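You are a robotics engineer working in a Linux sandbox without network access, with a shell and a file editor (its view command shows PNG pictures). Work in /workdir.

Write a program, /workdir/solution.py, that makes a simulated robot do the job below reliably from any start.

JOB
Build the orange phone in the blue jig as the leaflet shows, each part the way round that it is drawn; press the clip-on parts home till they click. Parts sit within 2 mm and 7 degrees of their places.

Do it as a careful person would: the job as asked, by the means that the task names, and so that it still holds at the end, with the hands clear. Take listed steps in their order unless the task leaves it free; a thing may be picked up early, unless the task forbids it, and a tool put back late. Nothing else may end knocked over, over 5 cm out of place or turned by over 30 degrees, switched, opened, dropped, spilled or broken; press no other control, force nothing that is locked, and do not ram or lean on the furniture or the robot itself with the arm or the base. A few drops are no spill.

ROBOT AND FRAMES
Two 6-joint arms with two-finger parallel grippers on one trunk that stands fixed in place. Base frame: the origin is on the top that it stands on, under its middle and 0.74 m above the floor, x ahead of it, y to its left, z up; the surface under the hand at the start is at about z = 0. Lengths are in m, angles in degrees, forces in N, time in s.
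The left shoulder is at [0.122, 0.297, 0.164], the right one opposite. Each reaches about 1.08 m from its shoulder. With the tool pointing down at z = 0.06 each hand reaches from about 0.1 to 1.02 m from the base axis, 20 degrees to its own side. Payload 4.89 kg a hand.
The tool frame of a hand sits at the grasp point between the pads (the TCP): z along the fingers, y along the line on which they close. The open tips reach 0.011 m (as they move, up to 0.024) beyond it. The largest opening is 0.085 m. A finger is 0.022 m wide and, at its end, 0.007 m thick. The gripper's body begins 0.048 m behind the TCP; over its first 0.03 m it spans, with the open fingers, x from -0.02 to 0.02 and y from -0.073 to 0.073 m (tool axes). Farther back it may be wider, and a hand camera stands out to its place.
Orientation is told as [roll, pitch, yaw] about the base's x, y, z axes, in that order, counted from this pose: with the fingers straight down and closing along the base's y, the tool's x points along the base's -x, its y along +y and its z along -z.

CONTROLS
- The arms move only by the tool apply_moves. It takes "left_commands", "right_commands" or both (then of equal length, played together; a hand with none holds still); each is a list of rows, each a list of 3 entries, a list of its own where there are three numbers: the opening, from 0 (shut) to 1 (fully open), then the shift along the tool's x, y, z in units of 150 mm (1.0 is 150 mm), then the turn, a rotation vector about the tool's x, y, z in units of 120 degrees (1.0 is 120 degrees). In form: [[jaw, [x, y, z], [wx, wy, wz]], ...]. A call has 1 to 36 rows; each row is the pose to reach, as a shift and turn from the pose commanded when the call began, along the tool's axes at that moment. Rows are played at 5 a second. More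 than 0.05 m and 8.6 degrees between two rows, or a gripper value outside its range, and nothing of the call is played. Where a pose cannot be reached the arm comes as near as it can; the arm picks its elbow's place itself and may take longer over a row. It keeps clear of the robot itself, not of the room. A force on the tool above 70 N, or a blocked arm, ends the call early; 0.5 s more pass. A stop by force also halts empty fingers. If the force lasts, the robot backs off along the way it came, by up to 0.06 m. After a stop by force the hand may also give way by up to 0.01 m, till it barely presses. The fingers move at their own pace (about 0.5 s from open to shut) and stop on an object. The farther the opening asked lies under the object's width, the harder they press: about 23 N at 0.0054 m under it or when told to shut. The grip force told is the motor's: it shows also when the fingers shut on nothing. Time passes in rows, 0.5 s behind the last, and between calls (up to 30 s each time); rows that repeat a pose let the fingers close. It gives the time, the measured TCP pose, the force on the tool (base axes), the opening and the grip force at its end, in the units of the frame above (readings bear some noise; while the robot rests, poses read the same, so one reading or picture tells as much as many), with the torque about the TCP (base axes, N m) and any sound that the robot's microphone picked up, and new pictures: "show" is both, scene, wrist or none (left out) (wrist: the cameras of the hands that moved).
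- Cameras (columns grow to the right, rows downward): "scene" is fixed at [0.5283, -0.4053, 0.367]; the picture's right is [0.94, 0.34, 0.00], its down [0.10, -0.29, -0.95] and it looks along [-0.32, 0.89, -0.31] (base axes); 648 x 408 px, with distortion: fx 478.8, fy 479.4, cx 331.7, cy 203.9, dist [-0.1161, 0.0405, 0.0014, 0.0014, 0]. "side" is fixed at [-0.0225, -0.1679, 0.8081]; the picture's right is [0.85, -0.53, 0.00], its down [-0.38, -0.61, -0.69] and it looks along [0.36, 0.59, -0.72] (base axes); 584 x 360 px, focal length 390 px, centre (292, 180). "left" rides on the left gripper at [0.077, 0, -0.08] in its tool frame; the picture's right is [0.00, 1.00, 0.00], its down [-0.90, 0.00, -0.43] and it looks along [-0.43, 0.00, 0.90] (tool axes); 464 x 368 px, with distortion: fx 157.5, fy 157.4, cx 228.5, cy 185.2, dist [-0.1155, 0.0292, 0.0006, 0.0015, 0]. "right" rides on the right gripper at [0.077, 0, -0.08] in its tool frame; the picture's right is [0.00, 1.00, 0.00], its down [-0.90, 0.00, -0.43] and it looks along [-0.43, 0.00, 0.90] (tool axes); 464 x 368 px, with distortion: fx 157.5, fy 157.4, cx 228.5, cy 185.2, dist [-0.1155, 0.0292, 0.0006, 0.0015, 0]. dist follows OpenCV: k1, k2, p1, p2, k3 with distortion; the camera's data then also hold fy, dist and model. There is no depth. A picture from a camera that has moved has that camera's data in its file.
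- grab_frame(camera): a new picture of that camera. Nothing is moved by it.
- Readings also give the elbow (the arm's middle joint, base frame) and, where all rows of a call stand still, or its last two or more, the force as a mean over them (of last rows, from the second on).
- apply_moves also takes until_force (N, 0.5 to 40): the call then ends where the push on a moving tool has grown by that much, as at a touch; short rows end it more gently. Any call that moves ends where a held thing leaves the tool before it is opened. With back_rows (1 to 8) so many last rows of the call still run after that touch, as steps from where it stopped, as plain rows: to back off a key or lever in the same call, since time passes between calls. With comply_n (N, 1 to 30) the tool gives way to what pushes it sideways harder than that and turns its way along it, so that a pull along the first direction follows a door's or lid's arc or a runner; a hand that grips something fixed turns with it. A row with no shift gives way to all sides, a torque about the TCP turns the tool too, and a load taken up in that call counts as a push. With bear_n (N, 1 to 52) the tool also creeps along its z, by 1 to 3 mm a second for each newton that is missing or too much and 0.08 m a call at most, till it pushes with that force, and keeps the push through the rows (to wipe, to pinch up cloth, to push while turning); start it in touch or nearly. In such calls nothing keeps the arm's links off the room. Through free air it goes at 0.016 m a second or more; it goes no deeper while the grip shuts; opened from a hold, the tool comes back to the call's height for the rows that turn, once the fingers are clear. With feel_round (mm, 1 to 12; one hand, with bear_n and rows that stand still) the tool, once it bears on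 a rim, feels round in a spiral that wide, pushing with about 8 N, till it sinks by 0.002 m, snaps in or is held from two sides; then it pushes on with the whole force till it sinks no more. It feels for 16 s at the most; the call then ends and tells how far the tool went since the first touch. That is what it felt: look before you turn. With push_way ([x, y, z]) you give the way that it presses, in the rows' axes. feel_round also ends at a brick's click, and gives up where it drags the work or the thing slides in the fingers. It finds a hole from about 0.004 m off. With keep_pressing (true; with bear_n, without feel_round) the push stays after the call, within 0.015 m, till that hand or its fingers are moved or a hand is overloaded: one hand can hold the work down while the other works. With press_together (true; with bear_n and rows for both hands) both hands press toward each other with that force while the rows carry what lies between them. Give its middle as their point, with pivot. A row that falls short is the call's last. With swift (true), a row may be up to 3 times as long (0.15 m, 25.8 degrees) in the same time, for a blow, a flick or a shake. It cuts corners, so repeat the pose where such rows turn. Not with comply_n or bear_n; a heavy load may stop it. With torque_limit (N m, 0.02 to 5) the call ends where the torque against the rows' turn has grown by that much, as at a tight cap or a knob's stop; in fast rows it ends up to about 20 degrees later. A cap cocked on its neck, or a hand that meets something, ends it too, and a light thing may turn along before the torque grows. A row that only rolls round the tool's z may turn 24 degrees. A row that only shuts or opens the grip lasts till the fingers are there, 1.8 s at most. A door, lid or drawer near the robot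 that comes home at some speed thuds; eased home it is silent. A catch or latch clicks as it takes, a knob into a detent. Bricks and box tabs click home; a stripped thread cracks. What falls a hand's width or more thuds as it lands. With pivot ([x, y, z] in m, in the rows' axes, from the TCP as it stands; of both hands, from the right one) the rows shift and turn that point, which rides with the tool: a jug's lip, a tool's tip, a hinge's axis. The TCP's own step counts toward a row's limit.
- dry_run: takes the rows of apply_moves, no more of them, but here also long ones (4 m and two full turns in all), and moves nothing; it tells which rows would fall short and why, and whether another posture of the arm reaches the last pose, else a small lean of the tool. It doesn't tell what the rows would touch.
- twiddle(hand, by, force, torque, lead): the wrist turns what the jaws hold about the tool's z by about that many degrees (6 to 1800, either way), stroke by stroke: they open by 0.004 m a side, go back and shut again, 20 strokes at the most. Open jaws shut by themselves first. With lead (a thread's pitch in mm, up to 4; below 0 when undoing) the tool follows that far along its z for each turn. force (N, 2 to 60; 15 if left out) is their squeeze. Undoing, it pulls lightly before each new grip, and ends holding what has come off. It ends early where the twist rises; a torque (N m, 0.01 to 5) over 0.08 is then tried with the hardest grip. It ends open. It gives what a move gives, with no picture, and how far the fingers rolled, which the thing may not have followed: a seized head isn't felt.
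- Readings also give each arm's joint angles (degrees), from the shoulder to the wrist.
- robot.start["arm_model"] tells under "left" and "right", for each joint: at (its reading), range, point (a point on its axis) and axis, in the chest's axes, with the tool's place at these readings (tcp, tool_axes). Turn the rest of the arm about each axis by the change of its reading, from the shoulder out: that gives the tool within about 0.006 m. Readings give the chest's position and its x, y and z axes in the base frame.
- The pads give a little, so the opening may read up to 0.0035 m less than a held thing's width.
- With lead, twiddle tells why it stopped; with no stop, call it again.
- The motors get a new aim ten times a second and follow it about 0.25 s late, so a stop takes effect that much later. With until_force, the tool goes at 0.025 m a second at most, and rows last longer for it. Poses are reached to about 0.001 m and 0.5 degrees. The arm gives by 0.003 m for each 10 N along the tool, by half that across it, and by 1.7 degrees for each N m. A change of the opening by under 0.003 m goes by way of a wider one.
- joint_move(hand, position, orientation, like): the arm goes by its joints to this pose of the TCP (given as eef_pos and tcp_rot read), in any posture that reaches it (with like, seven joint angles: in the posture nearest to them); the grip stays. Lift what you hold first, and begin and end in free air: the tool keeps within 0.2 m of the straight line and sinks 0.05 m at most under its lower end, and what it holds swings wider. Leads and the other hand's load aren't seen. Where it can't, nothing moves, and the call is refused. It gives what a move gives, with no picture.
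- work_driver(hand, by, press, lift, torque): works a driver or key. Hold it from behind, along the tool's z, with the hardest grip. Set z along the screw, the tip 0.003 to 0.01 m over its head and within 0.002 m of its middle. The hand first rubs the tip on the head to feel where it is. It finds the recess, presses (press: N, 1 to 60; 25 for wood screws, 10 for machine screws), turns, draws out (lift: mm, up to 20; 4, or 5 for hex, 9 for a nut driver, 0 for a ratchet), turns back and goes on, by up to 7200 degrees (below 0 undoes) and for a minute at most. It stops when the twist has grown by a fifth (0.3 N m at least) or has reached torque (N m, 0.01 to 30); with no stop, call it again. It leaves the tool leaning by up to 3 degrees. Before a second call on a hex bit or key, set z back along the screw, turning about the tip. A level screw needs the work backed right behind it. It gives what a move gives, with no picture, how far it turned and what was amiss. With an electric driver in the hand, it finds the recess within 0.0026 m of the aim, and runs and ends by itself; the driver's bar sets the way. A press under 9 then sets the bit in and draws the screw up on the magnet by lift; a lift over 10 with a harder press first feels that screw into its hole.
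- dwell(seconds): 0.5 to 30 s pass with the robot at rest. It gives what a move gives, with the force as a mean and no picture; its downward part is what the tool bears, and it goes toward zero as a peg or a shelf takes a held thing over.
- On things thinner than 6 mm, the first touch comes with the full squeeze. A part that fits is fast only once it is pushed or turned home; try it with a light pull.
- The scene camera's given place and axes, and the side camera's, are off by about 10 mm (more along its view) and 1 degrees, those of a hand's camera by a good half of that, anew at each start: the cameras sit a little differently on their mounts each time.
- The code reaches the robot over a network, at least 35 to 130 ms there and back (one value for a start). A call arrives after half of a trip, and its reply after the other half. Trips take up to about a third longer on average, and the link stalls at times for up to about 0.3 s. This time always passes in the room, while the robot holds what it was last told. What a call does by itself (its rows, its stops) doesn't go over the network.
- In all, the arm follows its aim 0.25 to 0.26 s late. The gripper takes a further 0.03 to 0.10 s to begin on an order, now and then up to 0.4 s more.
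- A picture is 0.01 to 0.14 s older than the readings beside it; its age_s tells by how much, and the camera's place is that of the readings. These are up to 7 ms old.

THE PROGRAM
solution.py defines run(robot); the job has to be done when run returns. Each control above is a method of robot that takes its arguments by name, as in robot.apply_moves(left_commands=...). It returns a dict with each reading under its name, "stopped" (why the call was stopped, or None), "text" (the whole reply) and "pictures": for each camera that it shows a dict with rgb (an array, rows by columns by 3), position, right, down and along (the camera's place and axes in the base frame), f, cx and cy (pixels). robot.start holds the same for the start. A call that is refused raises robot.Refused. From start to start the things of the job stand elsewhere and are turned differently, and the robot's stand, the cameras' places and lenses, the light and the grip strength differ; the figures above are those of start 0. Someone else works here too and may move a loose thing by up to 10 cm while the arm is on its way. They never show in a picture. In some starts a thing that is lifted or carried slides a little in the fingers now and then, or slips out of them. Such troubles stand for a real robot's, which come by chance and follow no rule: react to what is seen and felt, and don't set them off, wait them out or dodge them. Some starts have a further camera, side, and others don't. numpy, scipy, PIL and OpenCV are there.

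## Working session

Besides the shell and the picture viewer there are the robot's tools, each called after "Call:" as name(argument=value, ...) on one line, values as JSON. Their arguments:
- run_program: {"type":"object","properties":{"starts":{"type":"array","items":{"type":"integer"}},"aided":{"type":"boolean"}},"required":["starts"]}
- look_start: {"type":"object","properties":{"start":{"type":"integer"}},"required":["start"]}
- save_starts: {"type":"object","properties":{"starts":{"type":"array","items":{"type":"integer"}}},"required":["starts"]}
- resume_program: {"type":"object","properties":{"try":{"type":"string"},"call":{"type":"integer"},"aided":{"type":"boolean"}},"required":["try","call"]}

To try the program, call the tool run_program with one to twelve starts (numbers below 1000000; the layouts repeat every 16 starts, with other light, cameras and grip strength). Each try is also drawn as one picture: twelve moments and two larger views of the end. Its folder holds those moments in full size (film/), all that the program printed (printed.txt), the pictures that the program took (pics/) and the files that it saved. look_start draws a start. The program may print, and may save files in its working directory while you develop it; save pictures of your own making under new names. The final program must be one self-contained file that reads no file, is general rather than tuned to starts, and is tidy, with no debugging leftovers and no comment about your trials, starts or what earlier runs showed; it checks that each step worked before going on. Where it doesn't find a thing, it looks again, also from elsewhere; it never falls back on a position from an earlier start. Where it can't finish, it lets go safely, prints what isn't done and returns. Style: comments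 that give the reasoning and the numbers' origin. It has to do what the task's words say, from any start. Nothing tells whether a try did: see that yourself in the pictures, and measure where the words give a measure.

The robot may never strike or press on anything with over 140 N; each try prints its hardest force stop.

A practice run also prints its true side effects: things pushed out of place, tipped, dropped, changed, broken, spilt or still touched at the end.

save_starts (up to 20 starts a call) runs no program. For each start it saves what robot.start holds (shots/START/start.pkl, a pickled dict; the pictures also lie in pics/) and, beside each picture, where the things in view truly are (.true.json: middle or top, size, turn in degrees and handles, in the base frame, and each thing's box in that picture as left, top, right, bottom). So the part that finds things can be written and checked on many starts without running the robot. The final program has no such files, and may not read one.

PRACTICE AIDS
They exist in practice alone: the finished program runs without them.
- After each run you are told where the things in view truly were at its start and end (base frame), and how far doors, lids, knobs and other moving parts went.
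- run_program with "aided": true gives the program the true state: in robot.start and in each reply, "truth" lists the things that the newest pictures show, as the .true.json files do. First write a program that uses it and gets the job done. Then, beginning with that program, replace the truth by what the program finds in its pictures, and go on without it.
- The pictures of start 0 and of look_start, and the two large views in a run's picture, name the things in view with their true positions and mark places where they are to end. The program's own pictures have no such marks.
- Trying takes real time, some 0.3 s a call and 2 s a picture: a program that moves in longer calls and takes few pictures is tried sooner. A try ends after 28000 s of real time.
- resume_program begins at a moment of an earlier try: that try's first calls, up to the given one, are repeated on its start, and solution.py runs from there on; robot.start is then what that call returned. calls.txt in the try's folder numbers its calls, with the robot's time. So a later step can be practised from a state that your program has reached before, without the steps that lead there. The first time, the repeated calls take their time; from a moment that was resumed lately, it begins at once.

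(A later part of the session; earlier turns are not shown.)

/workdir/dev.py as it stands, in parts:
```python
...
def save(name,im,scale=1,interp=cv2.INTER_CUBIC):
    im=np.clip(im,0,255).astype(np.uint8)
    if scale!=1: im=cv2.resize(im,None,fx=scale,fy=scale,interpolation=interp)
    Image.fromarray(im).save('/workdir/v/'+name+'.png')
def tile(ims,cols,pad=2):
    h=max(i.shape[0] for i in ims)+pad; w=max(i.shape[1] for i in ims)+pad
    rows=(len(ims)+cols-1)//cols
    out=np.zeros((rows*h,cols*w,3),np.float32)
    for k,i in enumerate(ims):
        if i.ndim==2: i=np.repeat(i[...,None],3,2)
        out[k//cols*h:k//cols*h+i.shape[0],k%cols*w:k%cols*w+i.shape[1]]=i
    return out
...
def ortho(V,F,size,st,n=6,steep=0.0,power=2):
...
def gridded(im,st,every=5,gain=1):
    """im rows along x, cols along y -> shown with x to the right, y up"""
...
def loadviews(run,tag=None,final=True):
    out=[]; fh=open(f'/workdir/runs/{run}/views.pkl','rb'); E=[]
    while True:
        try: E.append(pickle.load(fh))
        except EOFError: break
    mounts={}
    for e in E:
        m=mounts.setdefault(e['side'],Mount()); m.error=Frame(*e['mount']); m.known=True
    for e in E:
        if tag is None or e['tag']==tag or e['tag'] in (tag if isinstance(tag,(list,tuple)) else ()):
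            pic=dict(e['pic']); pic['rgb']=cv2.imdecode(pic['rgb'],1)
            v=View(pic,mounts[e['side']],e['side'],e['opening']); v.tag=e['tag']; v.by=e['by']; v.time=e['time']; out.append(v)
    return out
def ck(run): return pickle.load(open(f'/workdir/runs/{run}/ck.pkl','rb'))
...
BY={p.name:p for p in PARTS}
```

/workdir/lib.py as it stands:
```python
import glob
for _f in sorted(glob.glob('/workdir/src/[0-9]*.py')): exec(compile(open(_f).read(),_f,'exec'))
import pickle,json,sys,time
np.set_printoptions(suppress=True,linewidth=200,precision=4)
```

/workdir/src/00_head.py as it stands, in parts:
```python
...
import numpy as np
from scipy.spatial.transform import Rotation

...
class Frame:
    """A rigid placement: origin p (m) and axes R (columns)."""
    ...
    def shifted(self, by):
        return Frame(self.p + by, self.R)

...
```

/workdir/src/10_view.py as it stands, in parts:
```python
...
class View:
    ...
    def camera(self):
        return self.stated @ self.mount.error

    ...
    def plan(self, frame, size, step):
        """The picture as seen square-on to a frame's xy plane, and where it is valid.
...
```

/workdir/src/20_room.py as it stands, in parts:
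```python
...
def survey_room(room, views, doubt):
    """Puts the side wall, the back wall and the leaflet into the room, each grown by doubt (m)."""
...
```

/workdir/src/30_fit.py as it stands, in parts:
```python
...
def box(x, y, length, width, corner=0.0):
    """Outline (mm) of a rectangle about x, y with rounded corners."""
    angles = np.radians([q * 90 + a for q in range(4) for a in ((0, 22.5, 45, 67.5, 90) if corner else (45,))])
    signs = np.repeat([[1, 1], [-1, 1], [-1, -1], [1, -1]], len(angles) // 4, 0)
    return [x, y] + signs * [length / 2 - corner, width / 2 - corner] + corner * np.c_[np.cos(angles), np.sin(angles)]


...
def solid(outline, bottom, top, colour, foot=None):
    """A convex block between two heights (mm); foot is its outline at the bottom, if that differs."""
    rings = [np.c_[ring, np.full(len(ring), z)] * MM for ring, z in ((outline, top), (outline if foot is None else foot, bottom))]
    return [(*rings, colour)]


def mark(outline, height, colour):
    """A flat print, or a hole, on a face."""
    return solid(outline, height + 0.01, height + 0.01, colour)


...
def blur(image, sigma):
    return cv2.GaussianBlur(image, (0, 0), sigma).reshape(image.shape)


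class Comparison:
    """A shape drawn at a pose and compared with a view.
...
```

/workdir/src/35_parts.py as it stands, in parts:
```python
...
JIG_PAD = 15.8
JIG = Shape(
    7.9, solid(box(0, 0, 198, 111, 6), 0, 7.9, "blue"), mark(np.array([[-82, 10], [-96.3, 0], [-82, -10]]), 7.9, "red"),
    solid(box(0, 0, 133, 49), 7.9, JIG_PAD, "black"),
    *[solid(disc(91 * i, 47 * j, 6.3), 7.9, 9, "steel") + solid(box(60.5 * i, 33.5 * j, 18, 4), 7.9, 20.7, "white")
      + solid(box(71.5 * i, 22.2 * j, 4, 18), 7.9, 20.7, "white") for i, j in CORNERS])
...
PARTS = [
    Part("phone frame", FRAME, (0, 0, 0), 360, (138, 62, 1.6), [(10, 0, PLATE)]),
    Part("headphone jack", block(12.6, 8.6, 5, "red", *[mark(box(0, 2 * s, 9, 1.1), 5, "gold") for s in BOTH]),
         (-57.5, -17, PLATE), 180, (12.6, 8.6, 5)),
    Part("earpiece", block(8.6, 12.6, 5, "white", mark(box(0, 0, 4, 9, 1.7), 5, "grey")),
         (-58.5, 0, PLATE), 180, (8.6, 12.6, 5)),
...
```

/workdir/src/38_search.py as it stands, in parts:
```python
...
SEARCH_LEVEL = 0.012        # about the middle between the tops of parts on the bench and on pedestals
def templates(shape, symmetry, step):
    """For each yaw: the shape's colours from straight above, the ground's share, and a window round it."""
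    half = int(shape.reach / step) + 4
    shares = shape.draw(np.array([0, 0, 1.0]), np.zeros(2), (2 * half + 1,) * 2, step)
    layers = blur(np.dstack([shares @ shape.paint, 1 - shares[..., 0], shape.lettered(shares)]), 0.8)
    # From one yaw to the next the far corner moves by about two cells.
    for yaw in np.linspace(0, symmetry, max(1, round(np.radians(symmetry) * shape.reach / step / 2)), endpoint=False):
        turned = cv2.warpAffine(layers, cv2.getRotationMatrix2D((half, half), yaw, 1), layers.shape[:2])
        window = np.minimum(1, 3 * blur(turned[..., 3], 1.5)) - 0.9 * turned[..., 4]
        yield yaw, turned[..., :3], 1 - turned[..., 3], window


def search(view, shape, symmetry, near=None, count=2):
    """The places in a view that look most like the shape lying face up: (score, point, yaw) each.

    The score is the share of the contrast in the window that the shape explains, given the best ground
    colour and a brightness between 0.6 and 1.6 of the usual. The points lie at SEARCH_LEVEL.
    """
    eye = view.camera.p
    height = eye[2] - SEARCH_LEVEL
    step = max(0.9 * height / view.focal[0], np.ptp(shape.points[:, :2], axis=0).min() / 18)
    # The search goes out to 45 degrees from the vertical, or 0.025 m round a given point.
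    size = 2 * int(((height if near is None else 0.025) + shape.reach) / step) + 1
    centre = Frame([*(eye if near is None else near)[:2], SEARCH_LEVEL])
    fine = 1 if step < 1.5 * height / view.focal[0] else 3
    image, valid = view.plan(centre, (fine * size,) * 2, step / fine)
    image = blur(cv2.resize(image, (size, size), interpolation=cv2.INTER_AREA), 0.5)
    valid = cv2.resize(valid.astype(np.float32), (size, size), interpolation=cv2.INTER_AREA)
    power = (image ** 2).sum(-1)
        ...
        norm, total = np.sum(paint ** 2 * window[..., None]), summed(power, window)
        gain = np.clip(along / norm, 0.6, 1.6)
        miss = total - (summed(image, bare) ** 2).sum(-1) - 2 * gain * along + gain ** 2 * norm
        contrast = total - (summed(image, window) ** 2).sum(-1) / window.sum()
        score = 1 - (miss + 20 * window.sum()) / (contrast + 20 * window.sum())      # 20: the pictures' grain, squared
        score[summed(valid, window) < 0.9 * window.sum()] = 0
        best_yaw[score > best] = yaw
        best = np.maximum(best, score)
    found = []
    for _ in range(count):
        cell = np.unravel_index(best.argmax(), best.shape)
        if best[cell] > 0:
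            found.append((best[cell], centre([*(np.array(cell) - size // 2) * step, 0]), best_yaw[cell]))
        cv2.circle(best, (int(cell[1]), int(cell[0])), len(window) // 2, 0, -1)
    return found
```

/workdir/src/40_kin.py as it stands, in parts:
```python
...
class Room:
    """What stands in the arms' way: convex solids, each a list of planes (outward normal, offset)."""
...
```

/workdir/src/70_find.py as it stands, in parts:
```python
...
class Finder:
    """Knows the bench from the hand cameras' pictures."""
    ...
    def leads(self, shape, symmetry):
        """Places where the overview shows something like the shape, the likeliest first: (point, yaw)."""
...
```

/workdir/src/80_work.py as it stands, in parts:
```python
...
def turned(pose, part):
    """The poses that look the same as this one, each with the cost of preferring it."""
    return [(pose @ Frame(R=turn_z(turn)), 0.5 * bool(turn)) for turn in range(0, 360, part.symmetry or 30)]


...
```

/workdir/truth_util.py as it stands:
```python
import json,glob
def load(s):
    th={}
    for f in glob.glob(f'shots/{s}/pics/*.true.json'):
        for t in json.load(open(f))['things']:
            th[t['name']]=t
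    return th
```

Call:
run_program(starts=[0,1,2,3,4,5,6,7])

```text
start 0: the program ran to its end; ended at 160 s after 79 calls; force stops 0; side effects: none; picture: runs/022_start0/film.png
truly, at the start (base frame, m): phone frame middle [0.223, 0.846, 0.017], turned -97.0 degrees; earpiece middle [0.159, 0.139, 0.016], turned -126.0 degrees; selfie camera middle [0.26, 0.067, 0.016], turned -126.0 degrees; headphone jack middle [0.108, 0.175, 0.016], turned -126.0 degrees; loudspeaker middle [0.144, 0.225, 0.016], turned -121.0 degrees; vibration motor middle [0.245, 0.154, 0.015], turned -124.0 degrees; green main board middle [0.207, 0.72, 0.015], turned -96.0 degrees; blue port board middle [0.295, 0.663, 0.015], turned -102.0 degrees; teal battery middle [0.323, 0.871, 0.016], turned -94.0 degrees; fingerprint reader middle [0.21, 0.103, 0.015], turned -128.0 degrees; main camera middle [0.18, 0.276, 0.016], turned -127.0 degrees; wide camera middle [0.332, 0.169, 0.016], turned -124.0 degrees; square shield middle [0.23, 0.24, 0.015], turned -128.0 degrees; copper shield middle [0.296, 0.118, 0.015], turned -129.0 degrees; card reader middle [0.614, 0.176, 0.002], turned 17.0 degrees; orange link strip middle [0.392, 0.675, 0.013], turned -95.0 degrees
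truly, at the end (base frame, m): phone frame middle [0.223, 0.846, 0.017], turned -97.0 degrees; earpiece middle [0.159, 0.139, 0.016], turned -126.0 degrees; selfie camera middle [0.26, 0.067, 0.016], turned -126.0 degrees; headphone jack middle [0.108, 0.175, 0.016], turned -126.0 degrees; loudspeaker middle [0.144, 0.225, 0.016], turned -121.0 degrees; vibration motor middle [0.245, 0.154, 0.015], turned -124.0 degrees; green main board middle [0.207, 0.72, 0.015], turned -96.0 degrees; blue port board middle [0.295, 0.663, 0.015], turned -102.0 degrees; teal battery middle [0.323, 0.871, 0.016], turned -94.0 degrees; fingerprint reader middle [0.21, 0.103, 0.015], turned -128.0 degrees; main camera middle [0.18, 0.276, 0.016], turned -127.0 degrees; wide camera middle [0.332, 0.169, 0.016], turned -124.0 degrees; square shield middle [0.23, 0.24, 0.015], turned -128.0 degrees; copper shield middle [0.296, 0.118, 0.015], turned -129.0 degrees; card reader middle [0.614, 0.176, 0.002], turned 17.0 degrees; orange link strip middle [0.392, 0.675, 0.013], turned -95.0 degrees
survey 18 54.4 1.41803615
  left touch -0.50 [-0.53 -0.37  2.52]
  left mount [ 2.45  2.25 -3.28] [0.19 0.32 0.31] [330.31 435.72  -0.5 ] -90.08 [0.62 0.61 0.56 0.58 0.55 0.62]
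  right touch -0.52 [ 0.01 -0.5   2.76]
  right mount [-5.67  1.95  0.13] [-0.33 -0.16  0.6 ] [329.28 434.66  -0.52] -90.07 [0.52 0.61 0.53 0.58 0.52 0.61]
jig 160.3 17.811607204
== jig: call 79 t 160 cpu 18

start 1: the program ran to its end; ended at 170 s after 82 calls; force stops 0; side effects: none; picture: runs/022_start1/film.png
truly, at the start (base frame, m): phone frame middle [0.267, 0.404, 0.017], turned -88.0 degrees; earpiece middle [0.315, -0.236, 0.016], turned -73.0 degrees; selfie camera middle [0.433, -0.197, 0.016], turned -73.0 degrees; headphone jack middle [0.256, -0.255, 0.016], turned -73.0 degrees; loudspeaker middle [0.237, -0.196, 0.016], turned -68.0 degrees; vibration motor middle [0.355, -0.158, 0.015], turned -71.0 degrees; green main board middle [0.269, 0.277, 0.015], turned -87.0 degrees; blue port board middle [0.365, 0.234, 0.015], turned -93.0 degrees; teal battery middle [0.361, 0.444, 0.016], turned -85.0 degrees; fingerprint reader middle [0.374, -0.217, 0.015], turned -74.0 degrees; main camera middle [0.218, -0.138, 0.016], turned -73.0 degrees; wide camera middle [0.394, -0.079, 0.016], turned -70.0 degrees; square shield middle [0.276, -0.118, 0.015], turned -75.0 degrees; copper shield middle [0.414, -0.138, 0.015], turned -75.0 degrees; card reader middle [0.248, 0.17, 0.002], turned 82.0 degrees; orange link strip middle [0.46, 0.261, 0.013], turned -86.0 degrees
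truly, at the end (base frame, m): phone frame middle [0.267, 0.404, 0.017], turned -88.0 degrees; earpiece middle [0.315, -0.236, 0.016], turned -73.0 degrees; selfie camera middle [0.433, -0.197, 0.016], turned -73.0 degrees; headphone jack middle [0.256, -0.255, 0.016], turned -73.0 degrees; loudspeaker middle [0.237, -0.196, 0.016], turned -68.0 degrees; vibration motor middle [0.355, -0.158, 0.015], turned -71.0 degrees; green main board middle [0.269, 0.277, 0.015], turned -87.0 degrees; blue port board middle [0.365, 0.234, 0.015], turned -93.0 degrees; teal battery middle [0.361, 0.444, 0.016], turned -85.0 degrees; fingerprint reader middle [0.374, -0.217, 0.015], turned -74.0 degrees; main camera middle [0.218, -0.138, 0.016], turned -73.0 degrees; wide camera middle [0.394, -0.079, 0.016], turned -70.0 degrees; square shield middle [0.276, -0.118, 0.015], turned -75.0 degrees; copper shield middle [0.414, -0.138, 0.015], turned -75.0 degrees; card reader middle [0.248, 0.17, 0.002], turned 82.0 degrees; orange link strip middle [0.46, 0.261, 0.013], turned -86.0 degrees
survey 19 62.1 1.83372701
  left touch -0.54 [-0.62  0.2   3.01]
  left mount [-7.56 -1.68  9.33] [-0.18  1.1   0.49] [330.83  86.1   -0.54] -90.17 [0.51 0.57 0.34 0.54 0.41 0.57]
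  right touch -0.23 [-0.25 -0.76  2.78]
  right mount [ 4.19 -1.49  6.9 ] [0.02 0.94 0.08] [329.6   84.85  -0.23] -89.97 [0.49 0.58 0.41 0.57 0.52 0.6 ]
jig 169.5 20.022217655000002
== jig: call 82 t 170 cpu 21

start 2: the program ran to its end; ended at 177 s after 86 calls; force stops 0; side effects: none; picture: runs/022_start2/film.png
truly, at the start (base frame, m): phone frame middle [0.168, 0.226, 0.017], turned -82.0 degrees; earpiece middle [0.183, -0.318, 0.016], turned -96.0 degrees; selfie camera middle [0.307, -0.327, 0.016], turned -95.0 degrees; headphone jack middle [0.121, -0.313, 0.016], turned -95.0 degrees; loudspeaker middle [0.126, -0.251, 0.016], turned -90.0 degrees; vibration motor middle [0.249, -0.26, 0.015], turned -93.0 degrees; green main board middle [0.185, 0.1, 0.015], turned -81.0 degrees; blue port board middle [0.286, 0.069, 0.015], turned -86.0 degrees; teal battery middle [0.256, 0.277, 0.016], turned -78.0 degrees; fingerprint reader middle [0.245, -0.322, 0.015], turned -97.0 degrees; main camera middle [0.13, -0.189, 0.016], turned -96.0 degrees; wide camera middle [0.316, -0.203, 0.016], turned -93.0 degrees; square shield middle [0.192, -0.194, 0.015], turned -97.0 degrees; copper shield middle [0.311, -0.265, 0.015], turned -98.0 degrees; card reader middle [0.437, -0.356, 0.002], turned -113.0 degrees; orange link strip middle [0.376, 0.107, 0.013], turned -79.0 degrees
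truly, at the end (base frame, m): phone frame middle [0.168, 0.226, 0.017], turned -82.0 degrees; earpiece middle [0.183, -0.318, 0.016], turned -96.0 degrees; selfie camera middle [0.307, -0.327, 0.016], turned -95.0 degrees; headphone jack middle [0.121, -0.313, 0.016], turned -95.0 degrees; loudspeaker middle [0.126, -0.251, 0.016], turned -90.0 degrees; vibration motor middle [0.249, -0.26, 0.015], turned -93.0 degrees; green main board middle [0.185, 0.1, 0.015], turned -81.0 degrees; blue port board middle [0.286, 0.069, 0.015], turned -86.0 degrees; teal battery middle [0.256, 0.277, 0.016], turned -78.0 degrees; fingerprint reader middle [0.245, -0.322, 0.015], turned -97.0 degrees; main camera middle [0.13, -0.189, 0.016], turned -96.0 degrees; wide camera middle [0.316, -0.203, 0.016], turned -93.0 degrees; square shield middle [0.192, -0.194, 0.015], turned -97.0 degrees; copper shield middle [0.311, -0.265, 0.015], turned -98.0 degrees; card reader middle [0.437, -0.356, 0.002], turned -113.0 degrees; orange link strip middle [0.376, 0.107, 0.013], turned -79.0 degrees
survey 19 70.7 2.32173587
  left touch -0.64 [-0.6   0.68  3.12]
  left mount [-0.55 -7.39 -5.34] [ 0.33 -0.15 -0.16] [329.67 -63.74  -0.64] -90.03 [0.5  0.55 0.4  0.54 0.44 0.52]
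  right touch -0.39 [-0.23 -0.37  2.89]
  right mount [ 8.59 -1.24 -1.69] [-0.55 -0.15  0.15] [329.93 -65.35  -0.39] -89.87 [0.53 0.55 0.43 0.57 0.5  0.59]
jig 176.9 19.150162333
== jig: call 86 t 177 cpu 20

start 3: the program ran to its end; ended at 183 s after 84 calls; force stops 0; side effects: none; picture: runs/022_start3/film.png
truly, at the start (base frame, m): phone frame middle [0.247, 0.308, 0.017], turned -101.0 degrees; earpiece middle [0.322, -0.4, 0.016], turned -69.0 degrees; selfie camera middle [0.437, -0.354, 0.016], turned -69.0 degrees; headphone jack middle [0.265, -0.423, 0.016], turned -69.0 degrees; loudspeaker middle [0.242, -0.366, 0.016], turned -64.0 degrees; vibration motor middle [0.357, -0.319, 0.015], turned -67.0 degrees; green main board middle [0.223, 0.183, 0.015], turned -99.0 degrees; blue port board middle [0.308, 0.121, 0.015], turned -105.0 degrees; teal battery middle [0.348, 0.327, 0.016], turned -97.0 degrees; fingerprint reader middle [0.38, -0.377, 0.015], turned -70.0 degrees; main camera middle [0.219, -0.308, 0.016], turned -69.0 degrees; wide camera middle [0.391, -0.239, 0.016], turned -67.0 degrees; square shield middle [0.276, -0.285, 0.015], turned -71.0 degrees; copper shield middle [0.414, -0.296, 0.015], turned -72.0 degrees; card reader middle [0.234, -0.43, 0.008], turned 129.0 degrees; orange link strip middle [0.406, 0.128, 0.013], turned -98.0 degrees
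truly, at the end (base frame, m): phone frame middle [0.247, 0.308, 0.017], turned -101.0 degrees; earpiece middle [0.322, -0.4, 0.016], turned -69.0 degrees; selfie camera middle [0.437, -0.354, 0.016], turned -69.0 degrees; headphone jack middle [0.265, -0.423, 0.016], turned -69.0 degrees; loudspeaker middle [0.242, -0.366, 0.016], turned -64.0 degrees; vibration motor middle [0.357, -0.319, 0.015], turned -67.0 degrees; green main board middle [0.223, 0.183, 0.015], turned -99.0 degrees; blue port board middle [0.308, 0.121, 0.015], turned -105.0 degrees; teal battery middle [0.348, 0.327, 0.016], turned -97.0 degrees; fingerprint reader middle [0.38, -0.377, 0.015], turned -70.0 degrees; main camera middle [0.219, -0.308, 0.016], turned -69.0 degrees; wide camera middle [0.391, -0.239, 0.016], turned -67.0 degrees; square shield middle [0.276, -0.285, 0.015], turned -71.0 degrees; copper shield middle [0.414, -0.296, 0.015], turned -72.0 degrees; card reader middle [0.234, -0.43, 0.008], turned 129.0 degrees; orange link strip middle [0.406, 0.128, 0.013], turned -98.0 degrees
survey 19 68.4 1.19875802
  left touch -0.53 [ 0.31 -0.54  2.87]
  left mount [ 3.71 -0.37  6.09] [0.63 0.2  0.35] [329.76 -66.12  -0.53] -90.0 [0.55 0.56 0.37 0.55 0.44 0.55]
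  right touch -0.28 [-0.32 -0.37  2.97]
  right mount [2.9  2.54 3.48] [-0.47  0.15  0.19] [330.33 -64.37  -0.28] -89.93 [0.53 0.58 0.43 0.6  0.57 0.63]
jig 182.8 19.274129245
== jig: call 84 t 183 cpu 20

start 4: the program ran to its end; ended at 161 s after 80 calls; force stops 0; side effects: none; picture: runs/022_start4/film.png
truly, at the start (base frame, m): phone frame middle [0.217, 0.455, 0.017], turned -91.0 degrees; earpiece middle [0.176, -0.201, 0.016], turned -93.0 degrees; selfie camera middle [0.3, -0.205, 0.016], turned -93.0 degrees; headphone jack middle [0.114, -0.198, 0.016], turned -93.0 degrees; loudspeaker middle [0.117, -0.136, 0.016], turned -88.0 degrees; vibration motor middle [0.241, -0.141, 0.015], turned -91.0 degrees; green main board middle [0.215, 0.328, 0.015], turned -90.0 degrees; blue port board middle [0.309, 0.281, 0.015], turned -95.0 degrees; teal battery middle [0.313, 0.49, 0.016], turned -87.0 degrees; fingerprint reader middle [0.238, -0.203, 0.015], turned -95.0 degrees; main camera middle [0.119, -0.074, 0.016], turned -94.0 degrees; wide camera middle [0.305, -0.081, 0.016], turned -91.0 degrees; square shield middle [0.181, -0.077, 0.015], turned -95.0 degrees; copper shield middle [0.303, -0.143, 0.015], turned -96.0 degrees; orange link strip middle [0.404, 0.303, 0.013], turned -89.0 degrees; large bracket middle [0.062, 0.267, 0.005], turned 118.0 degrees
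truly, at the end (base frame, m): phone frame middle [0.217, 0.455, 0.017], turned -91.0 degrees; earpiece middle [0.176, -0.201, 0.016], turned -93.0 degrees; selfie camera middle [0.3, -0.205, 0.016], turned -93.0 degrees; headphone jack middle [0.114, -0.198, 0.016], turned -93.0 degrees; loudspeaker middle [0.117, -0.136, 0.016], turned -88.0 degrees; vibration motor middle [0.241, -0.141, 0.015], turned -91.0 degrees; green main board middle [0.215, 0.328, 0.015], turned -90.0 degrees; blue port board middle [0.309, 0.281, 0.015], turned -95.0 degrees; teal battery middle [0.313, 0.49, 0.016], turned -87.0 degrees; fingerprint reader middle [0.238, -0.203, 0.015], turned -95.0 degrees; main camera middle [0.119, -0.074, 0.016], turned -94.0 degrees; wide camera middle [0.305, -0.081, 0.016], turned -91.0 degrees; square shield middle [0.181, -0.077, 0.015], turned -95.0 degrees; copper shield middle [0.303, -0.143, 0.015], turned -96.0 degrees; card reader middle [0.133, 0.19, 0.002], turned 38.0 degrees; orange link strip middle [0.404, 0.303, 0.013], turned -89.0 degrees
survey 18 55.3 1.3684999800000002
  left touch -0.74 [-0.52  0.15  3.44]
  left mount [ 0.2   2.   -9.37] [ 0.25 -0.26  0.06] [280.36 133.9   -0.74] -90.0 [0.59 0.61 0.49 0.59 0.51 0.64]
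  right touch -0.33 [-0.31 -0.63  3.26]
  right mount [-1.87 -3.55 11.17] [ 0.81  0.29 -0.26] [279.58 135.35  -0.33] -89.98 [0.53 0.6  0.39 0.58 0.53 0.61]
jig 161.2 17.843214225
== jig: call 80 t 161 cpu 18

start 5: the program ran to its end; ended at 166 s after 81 calls; force stops 0; side effects: none; picture: runs/022_start5/film.png
truly, at the start (base frame, m): phone frame middle [0.213, 0.458, 0.017], turned -90.0 degrees; earpiece middle [0.183, -0.193, 0.016], turned -93.0 degrees; selfie camera middle [0.307, -0.198, 0.016], turned -93.0 degrees; headphone jack middle [0.121, -0.191, 0.016], turned -93.0 degrees; loudspeaker middle [0.124, -0.129, 0.016], turned -88.0 degrees; vibration motor middle [0.247, -0.133, 0.015], turned -91.0 degrees; green main board middle [0.213, 0.331, 0.015], turned -89.0 degrees; blue port board middle [0.308, 0.286, 0.015], turned -94.0 degrees; teal battery middle [0.308, 0.496, 0.016], turned -86.0 degrees; fingerprint reader middle [0.245, -0.195, 0.015], turned -95.0 degrees; main camera middle [0.126, -0.067, 0.016], turned -94.0 degrees; wide camera middle [0.312, -0.074, 0.016], turned -91.0 degrees; square shield middle [0.188, -0.069, 0.015], turned -95.0 degrees; copper shield middle [0.309, -0.136, 0.015], turned -96.0 degrees; card reader middle [0.131, 0.114, 0.002], turned 42.0 degrees; orange link strip middle [0.403, 0.311, 0.013], turned -87.0 degrees
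truly, at the end (base frame, m): phone frame middle [0.213, 0.458, 0.017], turned -90.0 degrees; earpiece middle [0.183, -0.193, 0.016], turned -93.0 degrees; selfie camera middle [0.307, -0.198, 0.016], turned -93.0 degrees; headphone jack middle [0.121, -0.191, 0.016], turned -93.0 degrees; loudspeaker middle [0.124, -0.129, 0.016], turned -88.0 degrees; vibration motor middle [0.247, -0.133, 0.015], turned -91.0 degrees; green main board middle [0.213, 0.331, 0.015], turned -89.0 degrees; blue port board middle [0.308, 0.286, 0.015], turned -94.0 degrees; teal battery middle [0.308, 0.496, 0.016], turned -86.0 degrees; fingerprint reader middle [0.245, -0.195, 0.015], turned -95.0 degrees; main camera middle [0.126, -0.067, 0.016], turned -94.0 degrees; wide camera middle [0.312, -0.074, 0.016], turned -91.0 degrees; square shield middle [0.188, -0.069, 0.015], turned -95.0 degrees; copper shield middle [0.309, -0.136, 0.015], turned -96.0 degrees; card reader middle [0.131, 0.114, 0.002], turned 42.0 degrees; orange link strip middle [0.403, 0.311, 0.013], turned -87.0 degrees
survey 18 59.4 2.6270698599999998
  left touch -0.05 [-0.89  0.27  3.43]
  left mount [ 6.11 -1.37 -2.01] [-0.48  0.15  0.  ] [280.44 135.95  -0.05] -90.12 [0.51 0.59 0.42 0.58 0.49 0.6 ]
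  right touch -0.49 [-0.3  -0.71  3.01]
  right mount [ 5.48 -1.74  7.55] [-0.26 -0.29 -0.3 ] [279.82 134.5   -0.49] -90.05 [0.55 0.62 0.37 0.56 0.53 0.63]
jig 166.1 18.883792257
== jig: call 81 t 166 cpu 19

start 6: the program ran to its end; ended at 166 s after 81 calls; force stops 0; side effects: none; picture: runs/022_start6/film.png
truly, at the start (base frame, m): phone frame middle [0.216, 0.386, 0.017], turned -89.0 degrees; earpiece middle [0.249, -0.24, 0.016], turned -103.0 degrees; selfie camera middle [0.37, -0.265, 0.016], turned -103.0 degrees; headphone jack middle [0.188, -0.227, 0.016], turned -103.0 degrees; loudspeaker middle [0.201, -0.167, 0.016], turned -98.0 degrees; vibration motor middle [0.322, -0.192, 0.015], turned -101.0 degrees; green main board middle [0.218, 0.259, 0.015], turned -87.0 degrees; blue port board middle [0.314, 0.216, 0.015], turned -93.0 degrees; teal battery middle [0.31, 0.425, 0.016], turned -85.0 degrees; fingerprint reader middle [0.309, -0.253, 0.015], turned -104.0 degrees; main camera middle [0.213, -0.106, 0.016], turned -103.0 degrees; wide camera middle [0.395, -0.144, 0.016], turned -100.0 degrees; square shield middle [0.274, -0.119, 0.015], turned -105.0 degrees; copper shield middle [0.383, -0.205, 0.015], turned -105.0 degrees; card reader middle [0.366, -0.236, 0.008], turned 15.0 degrees; orange link strip middle [0.409, 0.242, 0.013], turned -86.0 degrees
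truly, at the end (base frame, m): phone frame middle [0.216, 0.386, 0.017], turned -89.0 degrees; earpiece middle [0.249, -0.24, 0.016], turned -103.0 degrees; selfie camera middle [0.37, -0.265, 0.016], turned -103.0 degrees; headphone jack middle [0.188, -0.227, 0.016], turned -103.0 degrees; loudspeaker middle [0.201, -0.167, 0.016], turned -98.0 degrees; vibration motor middle [0.322, -0.192, 0.015], turned -101.0 degrees; green main board middle [0.218, 0.259, 0.015], turned -87.0 degrees; blue port board middle [0.314, 0.216, 0.015], turned -93.0 degrees; teal battery middle [0.31, 0.425, 0.016], turned -85.0 degrees; fingerprint reader middle [0.309, -0.253, 0.015], turned -104.0 degrees; main camera middle [0.213, -0.106, 0.016], turned -103.0 degrees; wide camera middle [0.395, -0.144, 0.016], turned -100.0 degrees; square shield middle [0.274, -0.119, 0.015], turned -105.0 degrees; copper shield middle [0.383, -0.205, 0.015], turned -105.0 degrees; card reader middle [0.366, -0.236, 0.008], turned 15.0 degrees; orange link strip middle [0.409, 0.242, 0.013], turned -86.0 degrees
survey 17 57.8 1.8265618279999998
  left touch -0.58 [-0.38  0.12  3.1 ]
  left mount [8.37 0.04 8.48] [-0.35 -0.59 -0.1 ] [279.97  35.98  -0.58] -89.91 [0.53 0.56 0.37 0.57 0.42 0.55]
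  right touch -0.08 [-0.06 -0.03  2.36]
  right mount [-1.45 -1.15  0.07] [ 0.13 -0.86  0.14] [280.05  34.58  -0.08] -90.09 [0.52 0.57 0.41 0.59 0.52 0.6 ]
jig 165.8 18.131830254
== jig: call 81 t 166 cpu 19

start 7: the program crashed; ended at 77 s after 38 calls; force stops 0; side effects: none; picture: runs/022_start7/film.png
truly, at the start (base frame, m): phone frame middle [0.179, 0.671, 0.017], turned -73.0 degrees; earpiece middle [0.221, 0.038, 0.016], turned -76.0 degrees; selfie camera middle [0.341, 0.07, 0.016], turned -76.0 degrees; headphone jack middle [0.161, 0.022, 0.016], turned -76.0 degrees; loudspeaker middle [0.145, 0.082, 0.016], turned -71.0 degrees; vibration motor middle [0.265, 0.114, 0.015], turned -74.0 degrees; green main board middle [0.215, 0.549, 0.015], turned -72.0 degrees; blue port board middle [0.319, 0.533, 0.015], turned -78.0 degrees; teal battery middle [0.26, 0.734, 0.016], turned -70.0 degrees; fingerprint reader middle [0.281, 0.054, 0.015], turned -77.0 degrees; main camera middle [0.129, 0.142, 0.016], turned -76.0 degrees; wide camera middle [0.309, 0.19, 0.016], turned -74.0 degrees; square shield middle [0.189, 0.158, 0.015], turned -78.0 degrees; copper shield middle [0.325, 0.13, 0.015], turned -79.0 degrees; card reader middle [0.144, 0.292, 0.002], turned -38.0 degrees; orange link strip middle [0.403, 0.583, 0.013], turned -71.0 degrees
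truly, at the end (base frame, m): phone frame middle [0.179, 0.671, 0.017], turned -73.0 degrees; earpiece middle [0.221, 0.038, 0.016], turned -76.0 degrees; selfie camera middle [0.341, 0.07, 0.016], turned -76.0 degrees; headphone jack middle [0.161, 0.022, 0.016], turned -76.0 degrees; loudspeaker middle [0.145, 0.082, 0.016], turned -71.0 degrees; vibration motor middle [0.265, 0.114, 0.015], turned -74.0 degrees; green main board middle [0.215, 0.549, 0.015], turned -72.0 degrees; blue port board middle [0.319, 0.533, 0.015], turned -78.0 degrees; teal battery middle [0.26, 0.734, 0.016], turned -70.0 degrees; fingerprint reader middle [0.281, 0.054, 0.015], turned -77.0 degrees; main camera middle [0.129, 0.142, 0.016], turned -76.0 degrees; wide camera middle [0.309, 0.19, 0.016], turned -74.0 degrees; square shield middle [0.189, 0.158, 0.015], turned -78.0 degrees; copper shield middle [0.325, 0.13, 0.015], turned -79.0 degrees; card reader middle [0.144, 0.292, 0.002], turned -38.0 degrees; orange link strip middle [0.403, 0.583, 0.013], turned -71.0 degrees
survey 17 57.6 2.463250819
Traceback (most recent call last):
  File "solution.py", line 1421, in run
    TAG[0] = 'jig'; finder.find_jig(); print('jig', rig.reply['time_s'], time.process_time() - t0)
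                    ~~~~~~~~~~~~~~~^^
  File "solution.py", line 1210, in find_jig
    raise Trouble("the jig is not to be seen")
<run_path>.Trouble: the jig is not to be seen
```

```bash
cd /workdir
cat > v/t1.py <<'E'
import sys; sys.path.insert(0,'/workdir')
from dev import *
V=loadviews('022_start7')
for v in V: v.mount.known=False
for v in V:
    print(v.tag,v.side,v.camera.p.round(2),[(round(float(h[0]),2),h[1][:2].round(3),round(h[2])) for h in search(v,JIG,360)])
print(pickle.load(open('/workdir/jigs.pkl','rb'))[7])
save('a',tile([cv2.resize(v.image,None,fx=0.6,fy=0.6,interpolation=cv2.INTER_AREA) for v in V],5))
E
python3 v/t1.py
```

```text
start left [0.23 0.78 0.38] []
start right [0.31 0.02 0.43] [(0.54, array([0.335, 0.341]), 272)]
survey left [0.15 0.8  0.24] []
survey left [0.34 0.8  0.24] []
survey left [0.53 0.8  0.24] []
survey left [0.34 0.61 0.24] []
survey left [0.15 0.61 0.24] [(0.1, array([0.095, 0.435]), 272)]
survey right [0.15 0.42 0.24] [(0.06, array([0.119, 0.283]), 57), (0.02, array([0.292, 0.369]), 19)]
survey left [0.34 0.42 0.24] [(0.52, array([0.327, 0.333]), 88)]
survey left [0.34 0.23 0.24] [(0.03, array([0.334, 0.284]), 82)]
survey left [0.15 0.23 0.24] [(0.45, array([0.322, 0.333]), 272), (0.05, array([-0.017, -0.019]), 234)]
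survey left [0.15 0.04 0.24] []
survey left [0.34 0.04 0.24] []
survey left [0.53 0.04 0.24] []
survey left [ 0.53 -0.15  0.24] []
survey left [ 0.34 -0.15  0.24] []
survey left [ 0.15 -0.15  0.24] [(0.28, array([-0.01 ,  0.039]), 76)]
jig left [0.34 0.34 0.21] [(0.37, array([0.335, 0.329]), 272)]
jig right [ 0.04 -0.01  0.2 ] [(0.2, array([ 0.026, -0.002]), 347)]
(np.float32(0.5404209), array([0.3355, 0.3407, 0.012 ]), np.float64(271.57894736842104))
```

View /workdir/v/a.png

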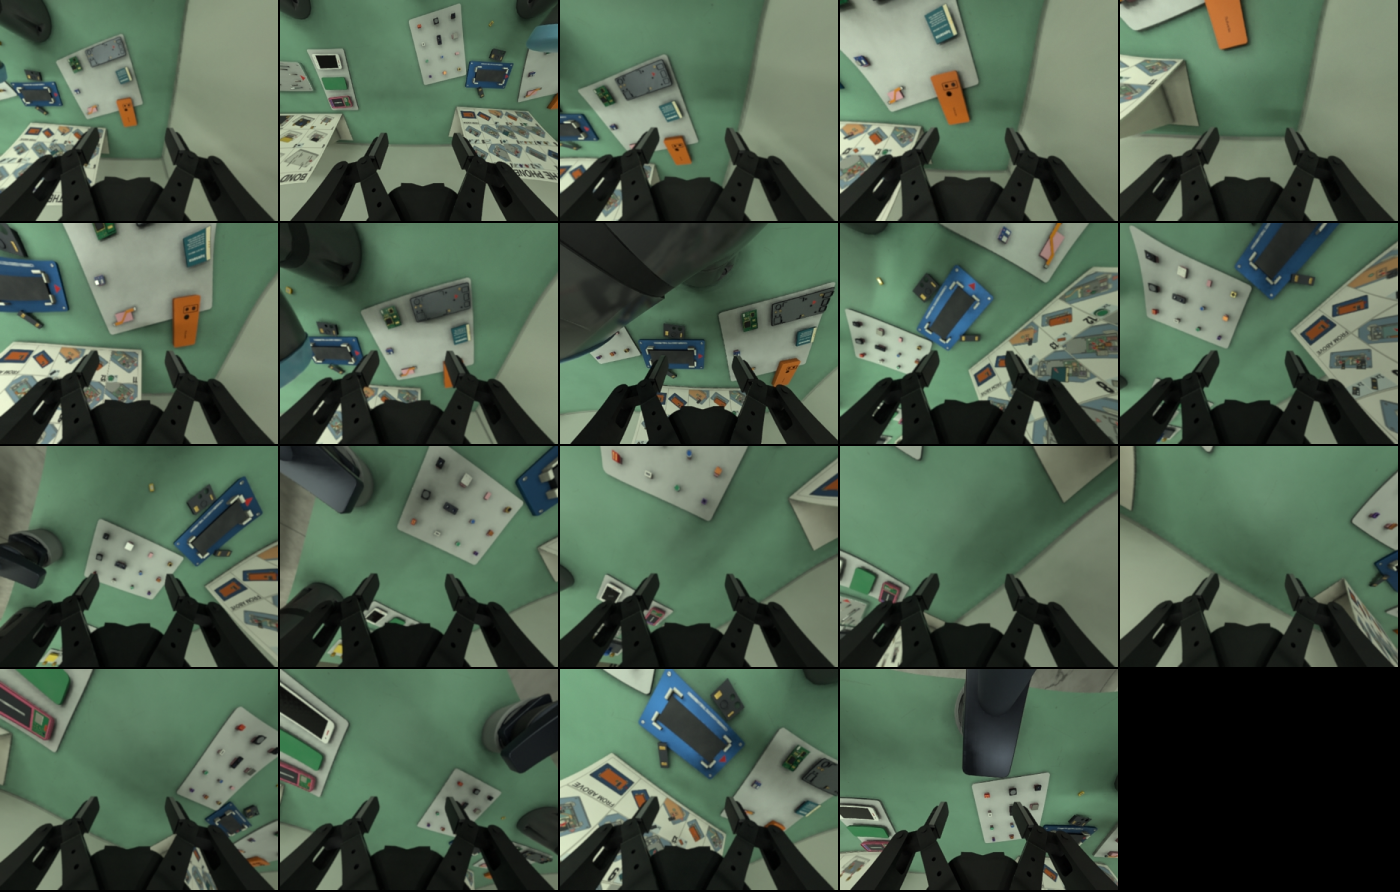

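```bash
cd /workdir; cat > v/leadtest.py <<'E'
import sys; sys.path.insert(0,'/workdir')
from dev import *
import truth_util, os
os.chdir('/workdir')
def tname(T,name):
    for k in T:
        if k.endswith(name): return T[k]
def one(arg):
    run,s=arg
    cv2.setNumThreads(1)
    V=loadviews(run,['start','survey']); T=truth_util.load(s); out={}
    f=Finder.__new__(Finder); f.overview=V; f.side_wall=survey_room(Room(),V,0.0)[0]
    for part in PARTS:
        t=tname(T,part.name); t0=time.time()
        hits=sorted(((float(h[0]),h[1],h[2],i) for i,v in enumerate(V) for h in search(v,part.shape,part.symmetry)),key=lambda h:-h[0])
        out[part.name]=(t and t['centre'],hits,time.time()-t0,f.side_wall)
    return s,out
if __name__=='__main__':
    from multiprocessing import Pool
    R=dict(Pool(2).map(one,[(f'022_start{s}',s) for s in range(8)]))
    pickle.dump(R,open('v/leads.pkl','wb'))
    for part in PARTS:
        line=f'{part.name[:14]:14s}'
        for s in R:
            c,hits,dt,wall=R[s][part.name]; hits=[h for h in hits if wall-h[1][1]<1.15]
            if c is None: line+=f' |  ? {hits[0][0]:.2f}     '; continue
            good=[h[0] for h in hits if np.linalg.norm(h[1][:2]-c[:2])<0.02]; bad=[h[0] for h in hits if np.linalg.norm(h[1][:2]-c[:2])>=0.02]
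            g=max(good,default=0); b=max(bad,default=0)
            line+=f' |{"!" if b>g else " "}{g:.2f} {b:.2f}  '
        print(line,round(dt,1))
E
time python3 v/leadtest.py
```

```text
Still running in the background as job /tmp/bash_jobs.1000/35565afb51b7 (pid 3726).
```

```bash
cd /workdir; top -bn1 | head -12; cat /tmp/bash_jobs.1000/35565afb51b7/stdout
```

```text
top - 19:29:18 up  2:10,  0 users,  load average: 2.04, 1.84, 1.24
Tasks: 85 total, 3 running, 82 sleep, 0 d-sleep, 0 stopped, 0 zombie
%Cpu(s): 97.7 us,  2.3 sy,  0.0 ni,  0.0 id,  0.0 wa,  0.0 hi,  0.0 si,  0.0 st 
MiB Mem :   3984.8 total,   3409.3 free,    536.3 used,    260.6 buff/cache     
MiB Swap:      0.0 total,      0.0 free,      0.0 used.   3448.5 avail Mem 

  PID USER      PR  NI    VIRT    RES    SHR S  %CPU  %MEM     TIME+ COMMAND
 3732 agent     20   0  516744 133060  24180 R  97.2   3.3   9:44.57 python3.13
 3733 agent     20   0  517616 133996  24204 R  92.4   3.3   9:44.28 python3.13
    1 root      10 -10   66264  13516   9992 S   0.0   0.3   0:23.78 process_a+
    2 root      20   0       0      0      0 S   0.0   0.0   0:00.00 kthreadd
    3 root      20   0       0      0      0 S   0.0   0.0   0:00.00 pool_work+
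```

```bash
cd /workdir; cat /tmp/bash_jobs.1000/35565afb51b7/stdout; top -bn1 | sed -n 7,10p; cat > v/t2.py <<'E'
import sys; sys.path.insert(0,'/workdir')
from dev import *
cv2.setNumThreads(1)
V=loadviews('022_start1',['start','survey'])
for name in ('phone frame','earpiece','main board','link strip','small bracket'):
    part=BY[name]
    for v in (V[0],V[5]):
        t=time.process_time(); search(v,part.shape,part.symmetry); print(name,round(time.process_time()-t,2))
E
python3 v/t2.py
```

```text
  PID USER      PR  NI    VIRT    RES    SHR S  %CPU  %MEM     TIME+ COMMAND
 3733 agent     20   0  518780 135220  24204 R 100.0   3.3  16:39.90 python3.13
 3732 agent     20   0  516160 132572  24180 R  98.2   3.2  16:41.35 python3.13
    1 root      10 -10   66264  13728   9992 S   0.0   0.3   0:25.26 process_a+
phone frame 1.61
phone frame 1.14
earpiece 0.34
earpiece 0.51
main board 2.49
main board 2.16
link strip 2.02
link strip 2.21
small bracket 1.43
small bracket 2.8
```

```bash
cd /workdir; kill -- -$(cat /tmp/bash_jobs.1000/35565afb51b7/pid); python3 - <<'E'
p='src/38_search.py'; s=open(p).read()
a=s.index("    step = max(0.9"); b=s.index("    found = []")
s=s[:a]+'''    step = max(0.9 * height / view.focal[0], np.ptp(shape.points[:, :2], axis=0).min() / (10 if near is None else 16))
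    # The search goes out to 45 degrees from the vertical, or 0.025 m round a given point.
    size = cv2.getOptimalDFTSize(2 * int(((height if near is None else 0.025) + shape.reach) / step) + 9)
    centre = Frame([*(eye if near is None else near)[:2], SEARCH_LEVEL])
    fine = 1 if step < 1.5 * height / view.focal[0] else 3
    image, valid = view.plan(centre, (fine * size,) * 2, step / fine)
    image = blur(cv2.resize(image, (size, size), interpolation=cv2.INTER_AREA), 0.5)
    valid = cv2.resize(valid.astype(np.float32), (size, size), interpolation=cv2.INTER_AREA)
    image, power, valid = [rfft2(layers) for layers in (image.transpose(2, 0, 1), (image ** 2).sum(-1), valid)]

    def summed(spectrum):
        """For each place of the template's corner, the sum over the template."""
        return irfft2(spectrum, (size, size))[..., :size - len(window) + 1, :size - len(window) + 1]

    best = best_yaw = 0
    for yaw, paint, ground, window in templates(shape, symmetry, step):
        bare = ground * window / np.sqrt(np.sum(ground ** 2 * window))
        paint = paint - ground * np.tensordot(paint, bare, 2)[:, None, None] / np.sum(bare * ground)
        kernels = rfft2(np.array([*paint * window, bare, window]), (size, size)).conj()
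        along, total = summed((image * kernels[:3]).sum(0)), summed(power * kernels[4])
        norm = np.sum(paint ** 2 * window)
        gain = np.clip(along / norm, 0.6, 1.6)
        miss = total - (summed(image * kernels[3]) ** 2).sum(0) - 2 * gain * along + gain ** 2 * norm
        contrast = total - (summed(image * kernels[4]) ** 2).sum(0) / window.sum()
        score = 1 - (miss + 20 * window.sum()) / (contrast + 20 * window.sum())      # 20: the pictures' grain, squared
        score[summed(valid * kernels[4]) < 0.9 * window.sum()] = 0
        best, best_yaw = np.maximum(best, score), np.where(score > best, yaw, best_yaw)
'''+s[b:]
s=s.replace("centre([*(np.array(cell) - size // 2) * step, 0])","centre([*(np.array(cell) - (len(best) - 1) / 2) * step, 0])")
s=s.replace("yield yaw, turned[..., :3], 1","yield yaw, turned[..., :3].transpose(2, 0, 1), 1")
open(p,'w').write(s)
p='src/00_head.py'; s=open(p).read()
s=s.replace("from scipy.spatial","from scipy.fft import irfft2, rfft2\nfrom scipy.spatial")
open(p,'w').write(s)
E
python3 v/t2.py; python3 - <<'E'
from dev import *
V=loadviews('022_start7'); print(search(V[-2],JIG,360))
V=loadviews('022_start0','jig'); c=ck('022_start0')['jig']
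J=Frame(*c['jig']); save('a',gridded(ortho([v for v in V if v.side=='right'][-6:],J.shifted([0,0,0.0079]),(1100,620),0.2e-3),0.2e-3,10))
E
```

```text
phone frame 0.07
phone frame 0.04
earpiece 0.07
earpiece 0.09
main board 0.09
main board 0.04
link strip 0.06
link strip 0.06
small bracket 0.22
small bracket 0.11
[(np.float32(0.31981182), array([0.3296, 0.3353, 0.012 ]), np.float64(270.0))]
```

View /workdir/v/a.png

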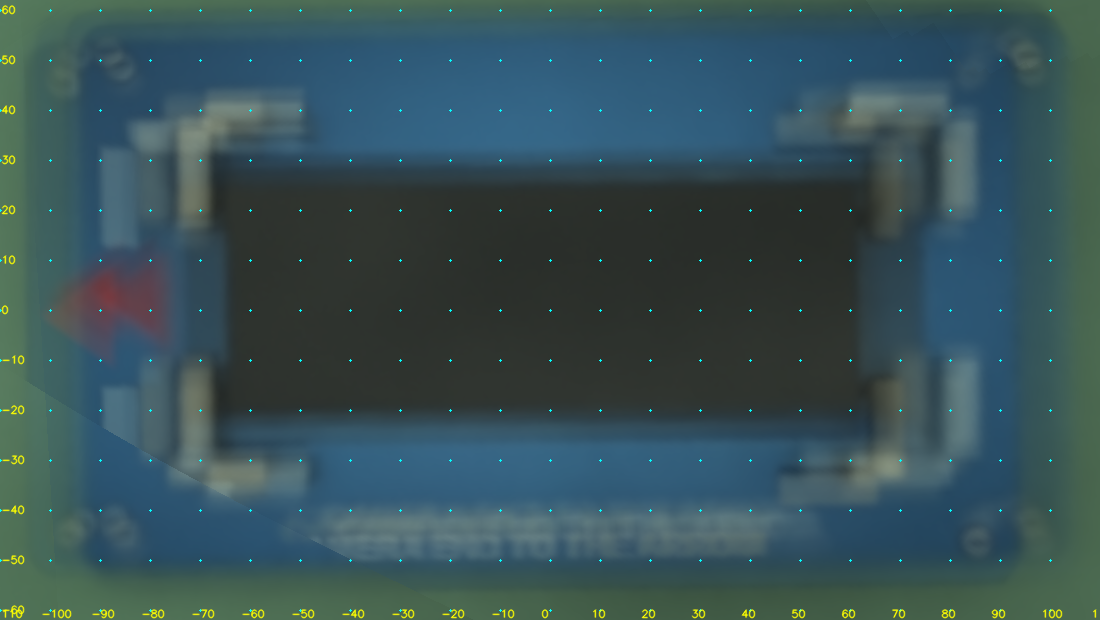

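```bash
cd /workdir; python3 - <<'E'
p='dev.py'; s=open(p).read()
s=s.replace("""    for e in E:
        if tag is None""","""    try:
        for side,h in list(ck(run).values())[-1]['hands'].items(): mounts[side].error=Frame(*h['mount'])
    except FileNotFoundError: pass
    for e in E:
        if tag is None""")
open(p,'w').write(s)
p='src/35_parts.py'; s=open(p).read()
s=s.replace("""    solid(box(0, 0, 133, 49), 7.9, JIG_PAD, "black"),""","""    solid(box(0, 0, 133, 49), 7.9, JIG_PAD, "black"), mark(box(0, -46, 108, 8), 7.9, "text"),""")
open(p,'w').write(s)
E
python3 - <<'E'
from dev import *
V=loadviews('022_start7'); print(search(V[-2],JIG,360))
V=loadviews('022_start0','jig'); c=ck('022_start0')['jig']
J=Frame(*c['jig']); print([round(float(Comparison(v,JIG,J).explained),2) for v in V[-6:]])
E
time python3 v/leadtest.py
```

```text
[(np.float32(0.3265794), array([0.3296, 0.3353, 0.012 ]), np.float64(270.0))]
[0.57, 0.66, 0.58, 0.66, 0.63, 0.7]
phone frame    | 0.74 0.66   |!0.55 0.65   |!0.53 0.67   |!0.45 0.70   |!0.53 0.64   |!0.58 0.63   |!0.33 0.65   | 0.70 0.58   0.8
headphone jack |!0.50 0.70   |!0.53 0.73   |!0.58 0.76   |!0.51 0.71   |!0.50 0.77   |!0.57 0.71   |!0.59 0.79   |!0.68 0.76   1.5
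earpiece       | 0.86 0.78   | 0.84 0.76   | 0.83 0.78   | 0.88 0.73   | 0.82 0.77   | 0.86 0.70   |!0.75 0.76   |!0.77 0.83   1.6
selfie camera  | 0.79 0.75   |!0.65 0.80   |!0.58 0.80   |!0.80 0.83   |!0.52 0.73   |!0.64 0.75   |!0.78 0.82   | 0.92 0.69   0.8
vibration moto |!0.53 0.76   |!0.58 0.64   | 0.61 0.56   |!0.57 0.75   | 0.55 0.53   | 0.69 0.52   |!0.55 0.63   |!0.66 0.88   0.4
loudspeaker    |!0.57 0.78   |!0.57 0.80   |!0.65 0.72   |!0.68 0.75   |!0.80 0.82   |!0.70 0.84   |!0.60 0.78   |!0.72 0.85   0.7
main board     | 0.86 0.58   | 0.83 0.58   | 0.86 0.57   | 0.75 0.54   | 0.84 0.53   | 0.84 0.53   | 0.79 0.57   | 0.74 0.53   1.0
port board     |!0.56 0.76   |!0.59 0.75   |!0.63 0.73   |!0.56 0.70   |!0.58 0.75   |!0.60 0.78   |!0.53 0.78   |!0.58 0.81   2.0
wide camera    |!0.62 0.87   |!0.70 0.86   |!0.71 0.78   |!0.68 0.81   |!0.75 0.82   |!0.72 0.80   |!0.75 0.89   |!0.66 0.79   0.9
main camera    | 0.86 0.79   |!0.72 0.77   |!0.67 0.79   |!0.80 0.83   |!0.77 0.82   |!0.78 0.83   |!0.64 0.85   | 0.86 0.71   0.9
square shield  |!0.00 0.83   |!0.54 0.74   | 0.90 0.72   |!0.69 0.75   | 0.85 0.67   | 0.79 0.65   | 0.68 0.67   | 0.83 0.67   0.6
card reader    |!0.70 0.87   |!0.70 0.79   |!0.80 0.84   |!0.57 0.78   |  ? 0.80      |!0.81 0.88   |!0.63 0.80   | 0.81 0.81   1.6
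copper shield  | 0.74 0.67   |!0.00 0.72   |!0.53 0.82   |!0.55 0.73   |!0.60 0.68   |!0.59 0.72   |!0.56 0.70   |!0.55 0.74   1.4
battery        |!0.63 0.84   |!0.70 0.81   |!0.64 0.77   |!0.67 0.73   |!0.71 0.74   |!0.70 0.75   |!0.64 0.78   |!0.66 0.77   0.6
link strip     | 0.52 0.36   | 0.54 0.35   | 0.61 0.35   | 0.43 0.38   | 0.61 0.39   | 0.54 0.33   | 0.57 0.40   | 0.53 0.34   1.3
large bracket  |  ? 0.80      |  ? 0.71      |  ? 0.79      |  ? 0.74      |!0.49 0.66   |  ? 0.78      |  ? 0.74      |  ? 0.66      1.0
small bracket  |  ? 0.63      |  ? 0.82      |  ? 0.85      |  ? 0.72      |  ? 0.75      |  ? 0.83      |  ? 0.76      |  ? 0.51      2.4
fingerprint re |!0.62 0.69   |!0.65 0.67   |!0.46 0.63   |!0.64 0.67   | 0.61 0.59   |!0.56 0.57   | 0.69 0.64   |!0.60 0.80   0.4
back cover     |  ? 0.61      |  ? 0.64      |  ? 0.68      |  ? 0.64      |  ? 0.75      |  ? 0.57      |  ? 0.67      |  ? 0.64      0.7
camera cover   |  ? 0.64      |  ? 0.73      |  ? 0.81      |  ? 0.87      |  ? 0.87      |  ? 0.77      |  ? 0.78      |  ? 0.86      2.8
real	1m42.188s
user	3m13.034s
sys	0m3.453s
```

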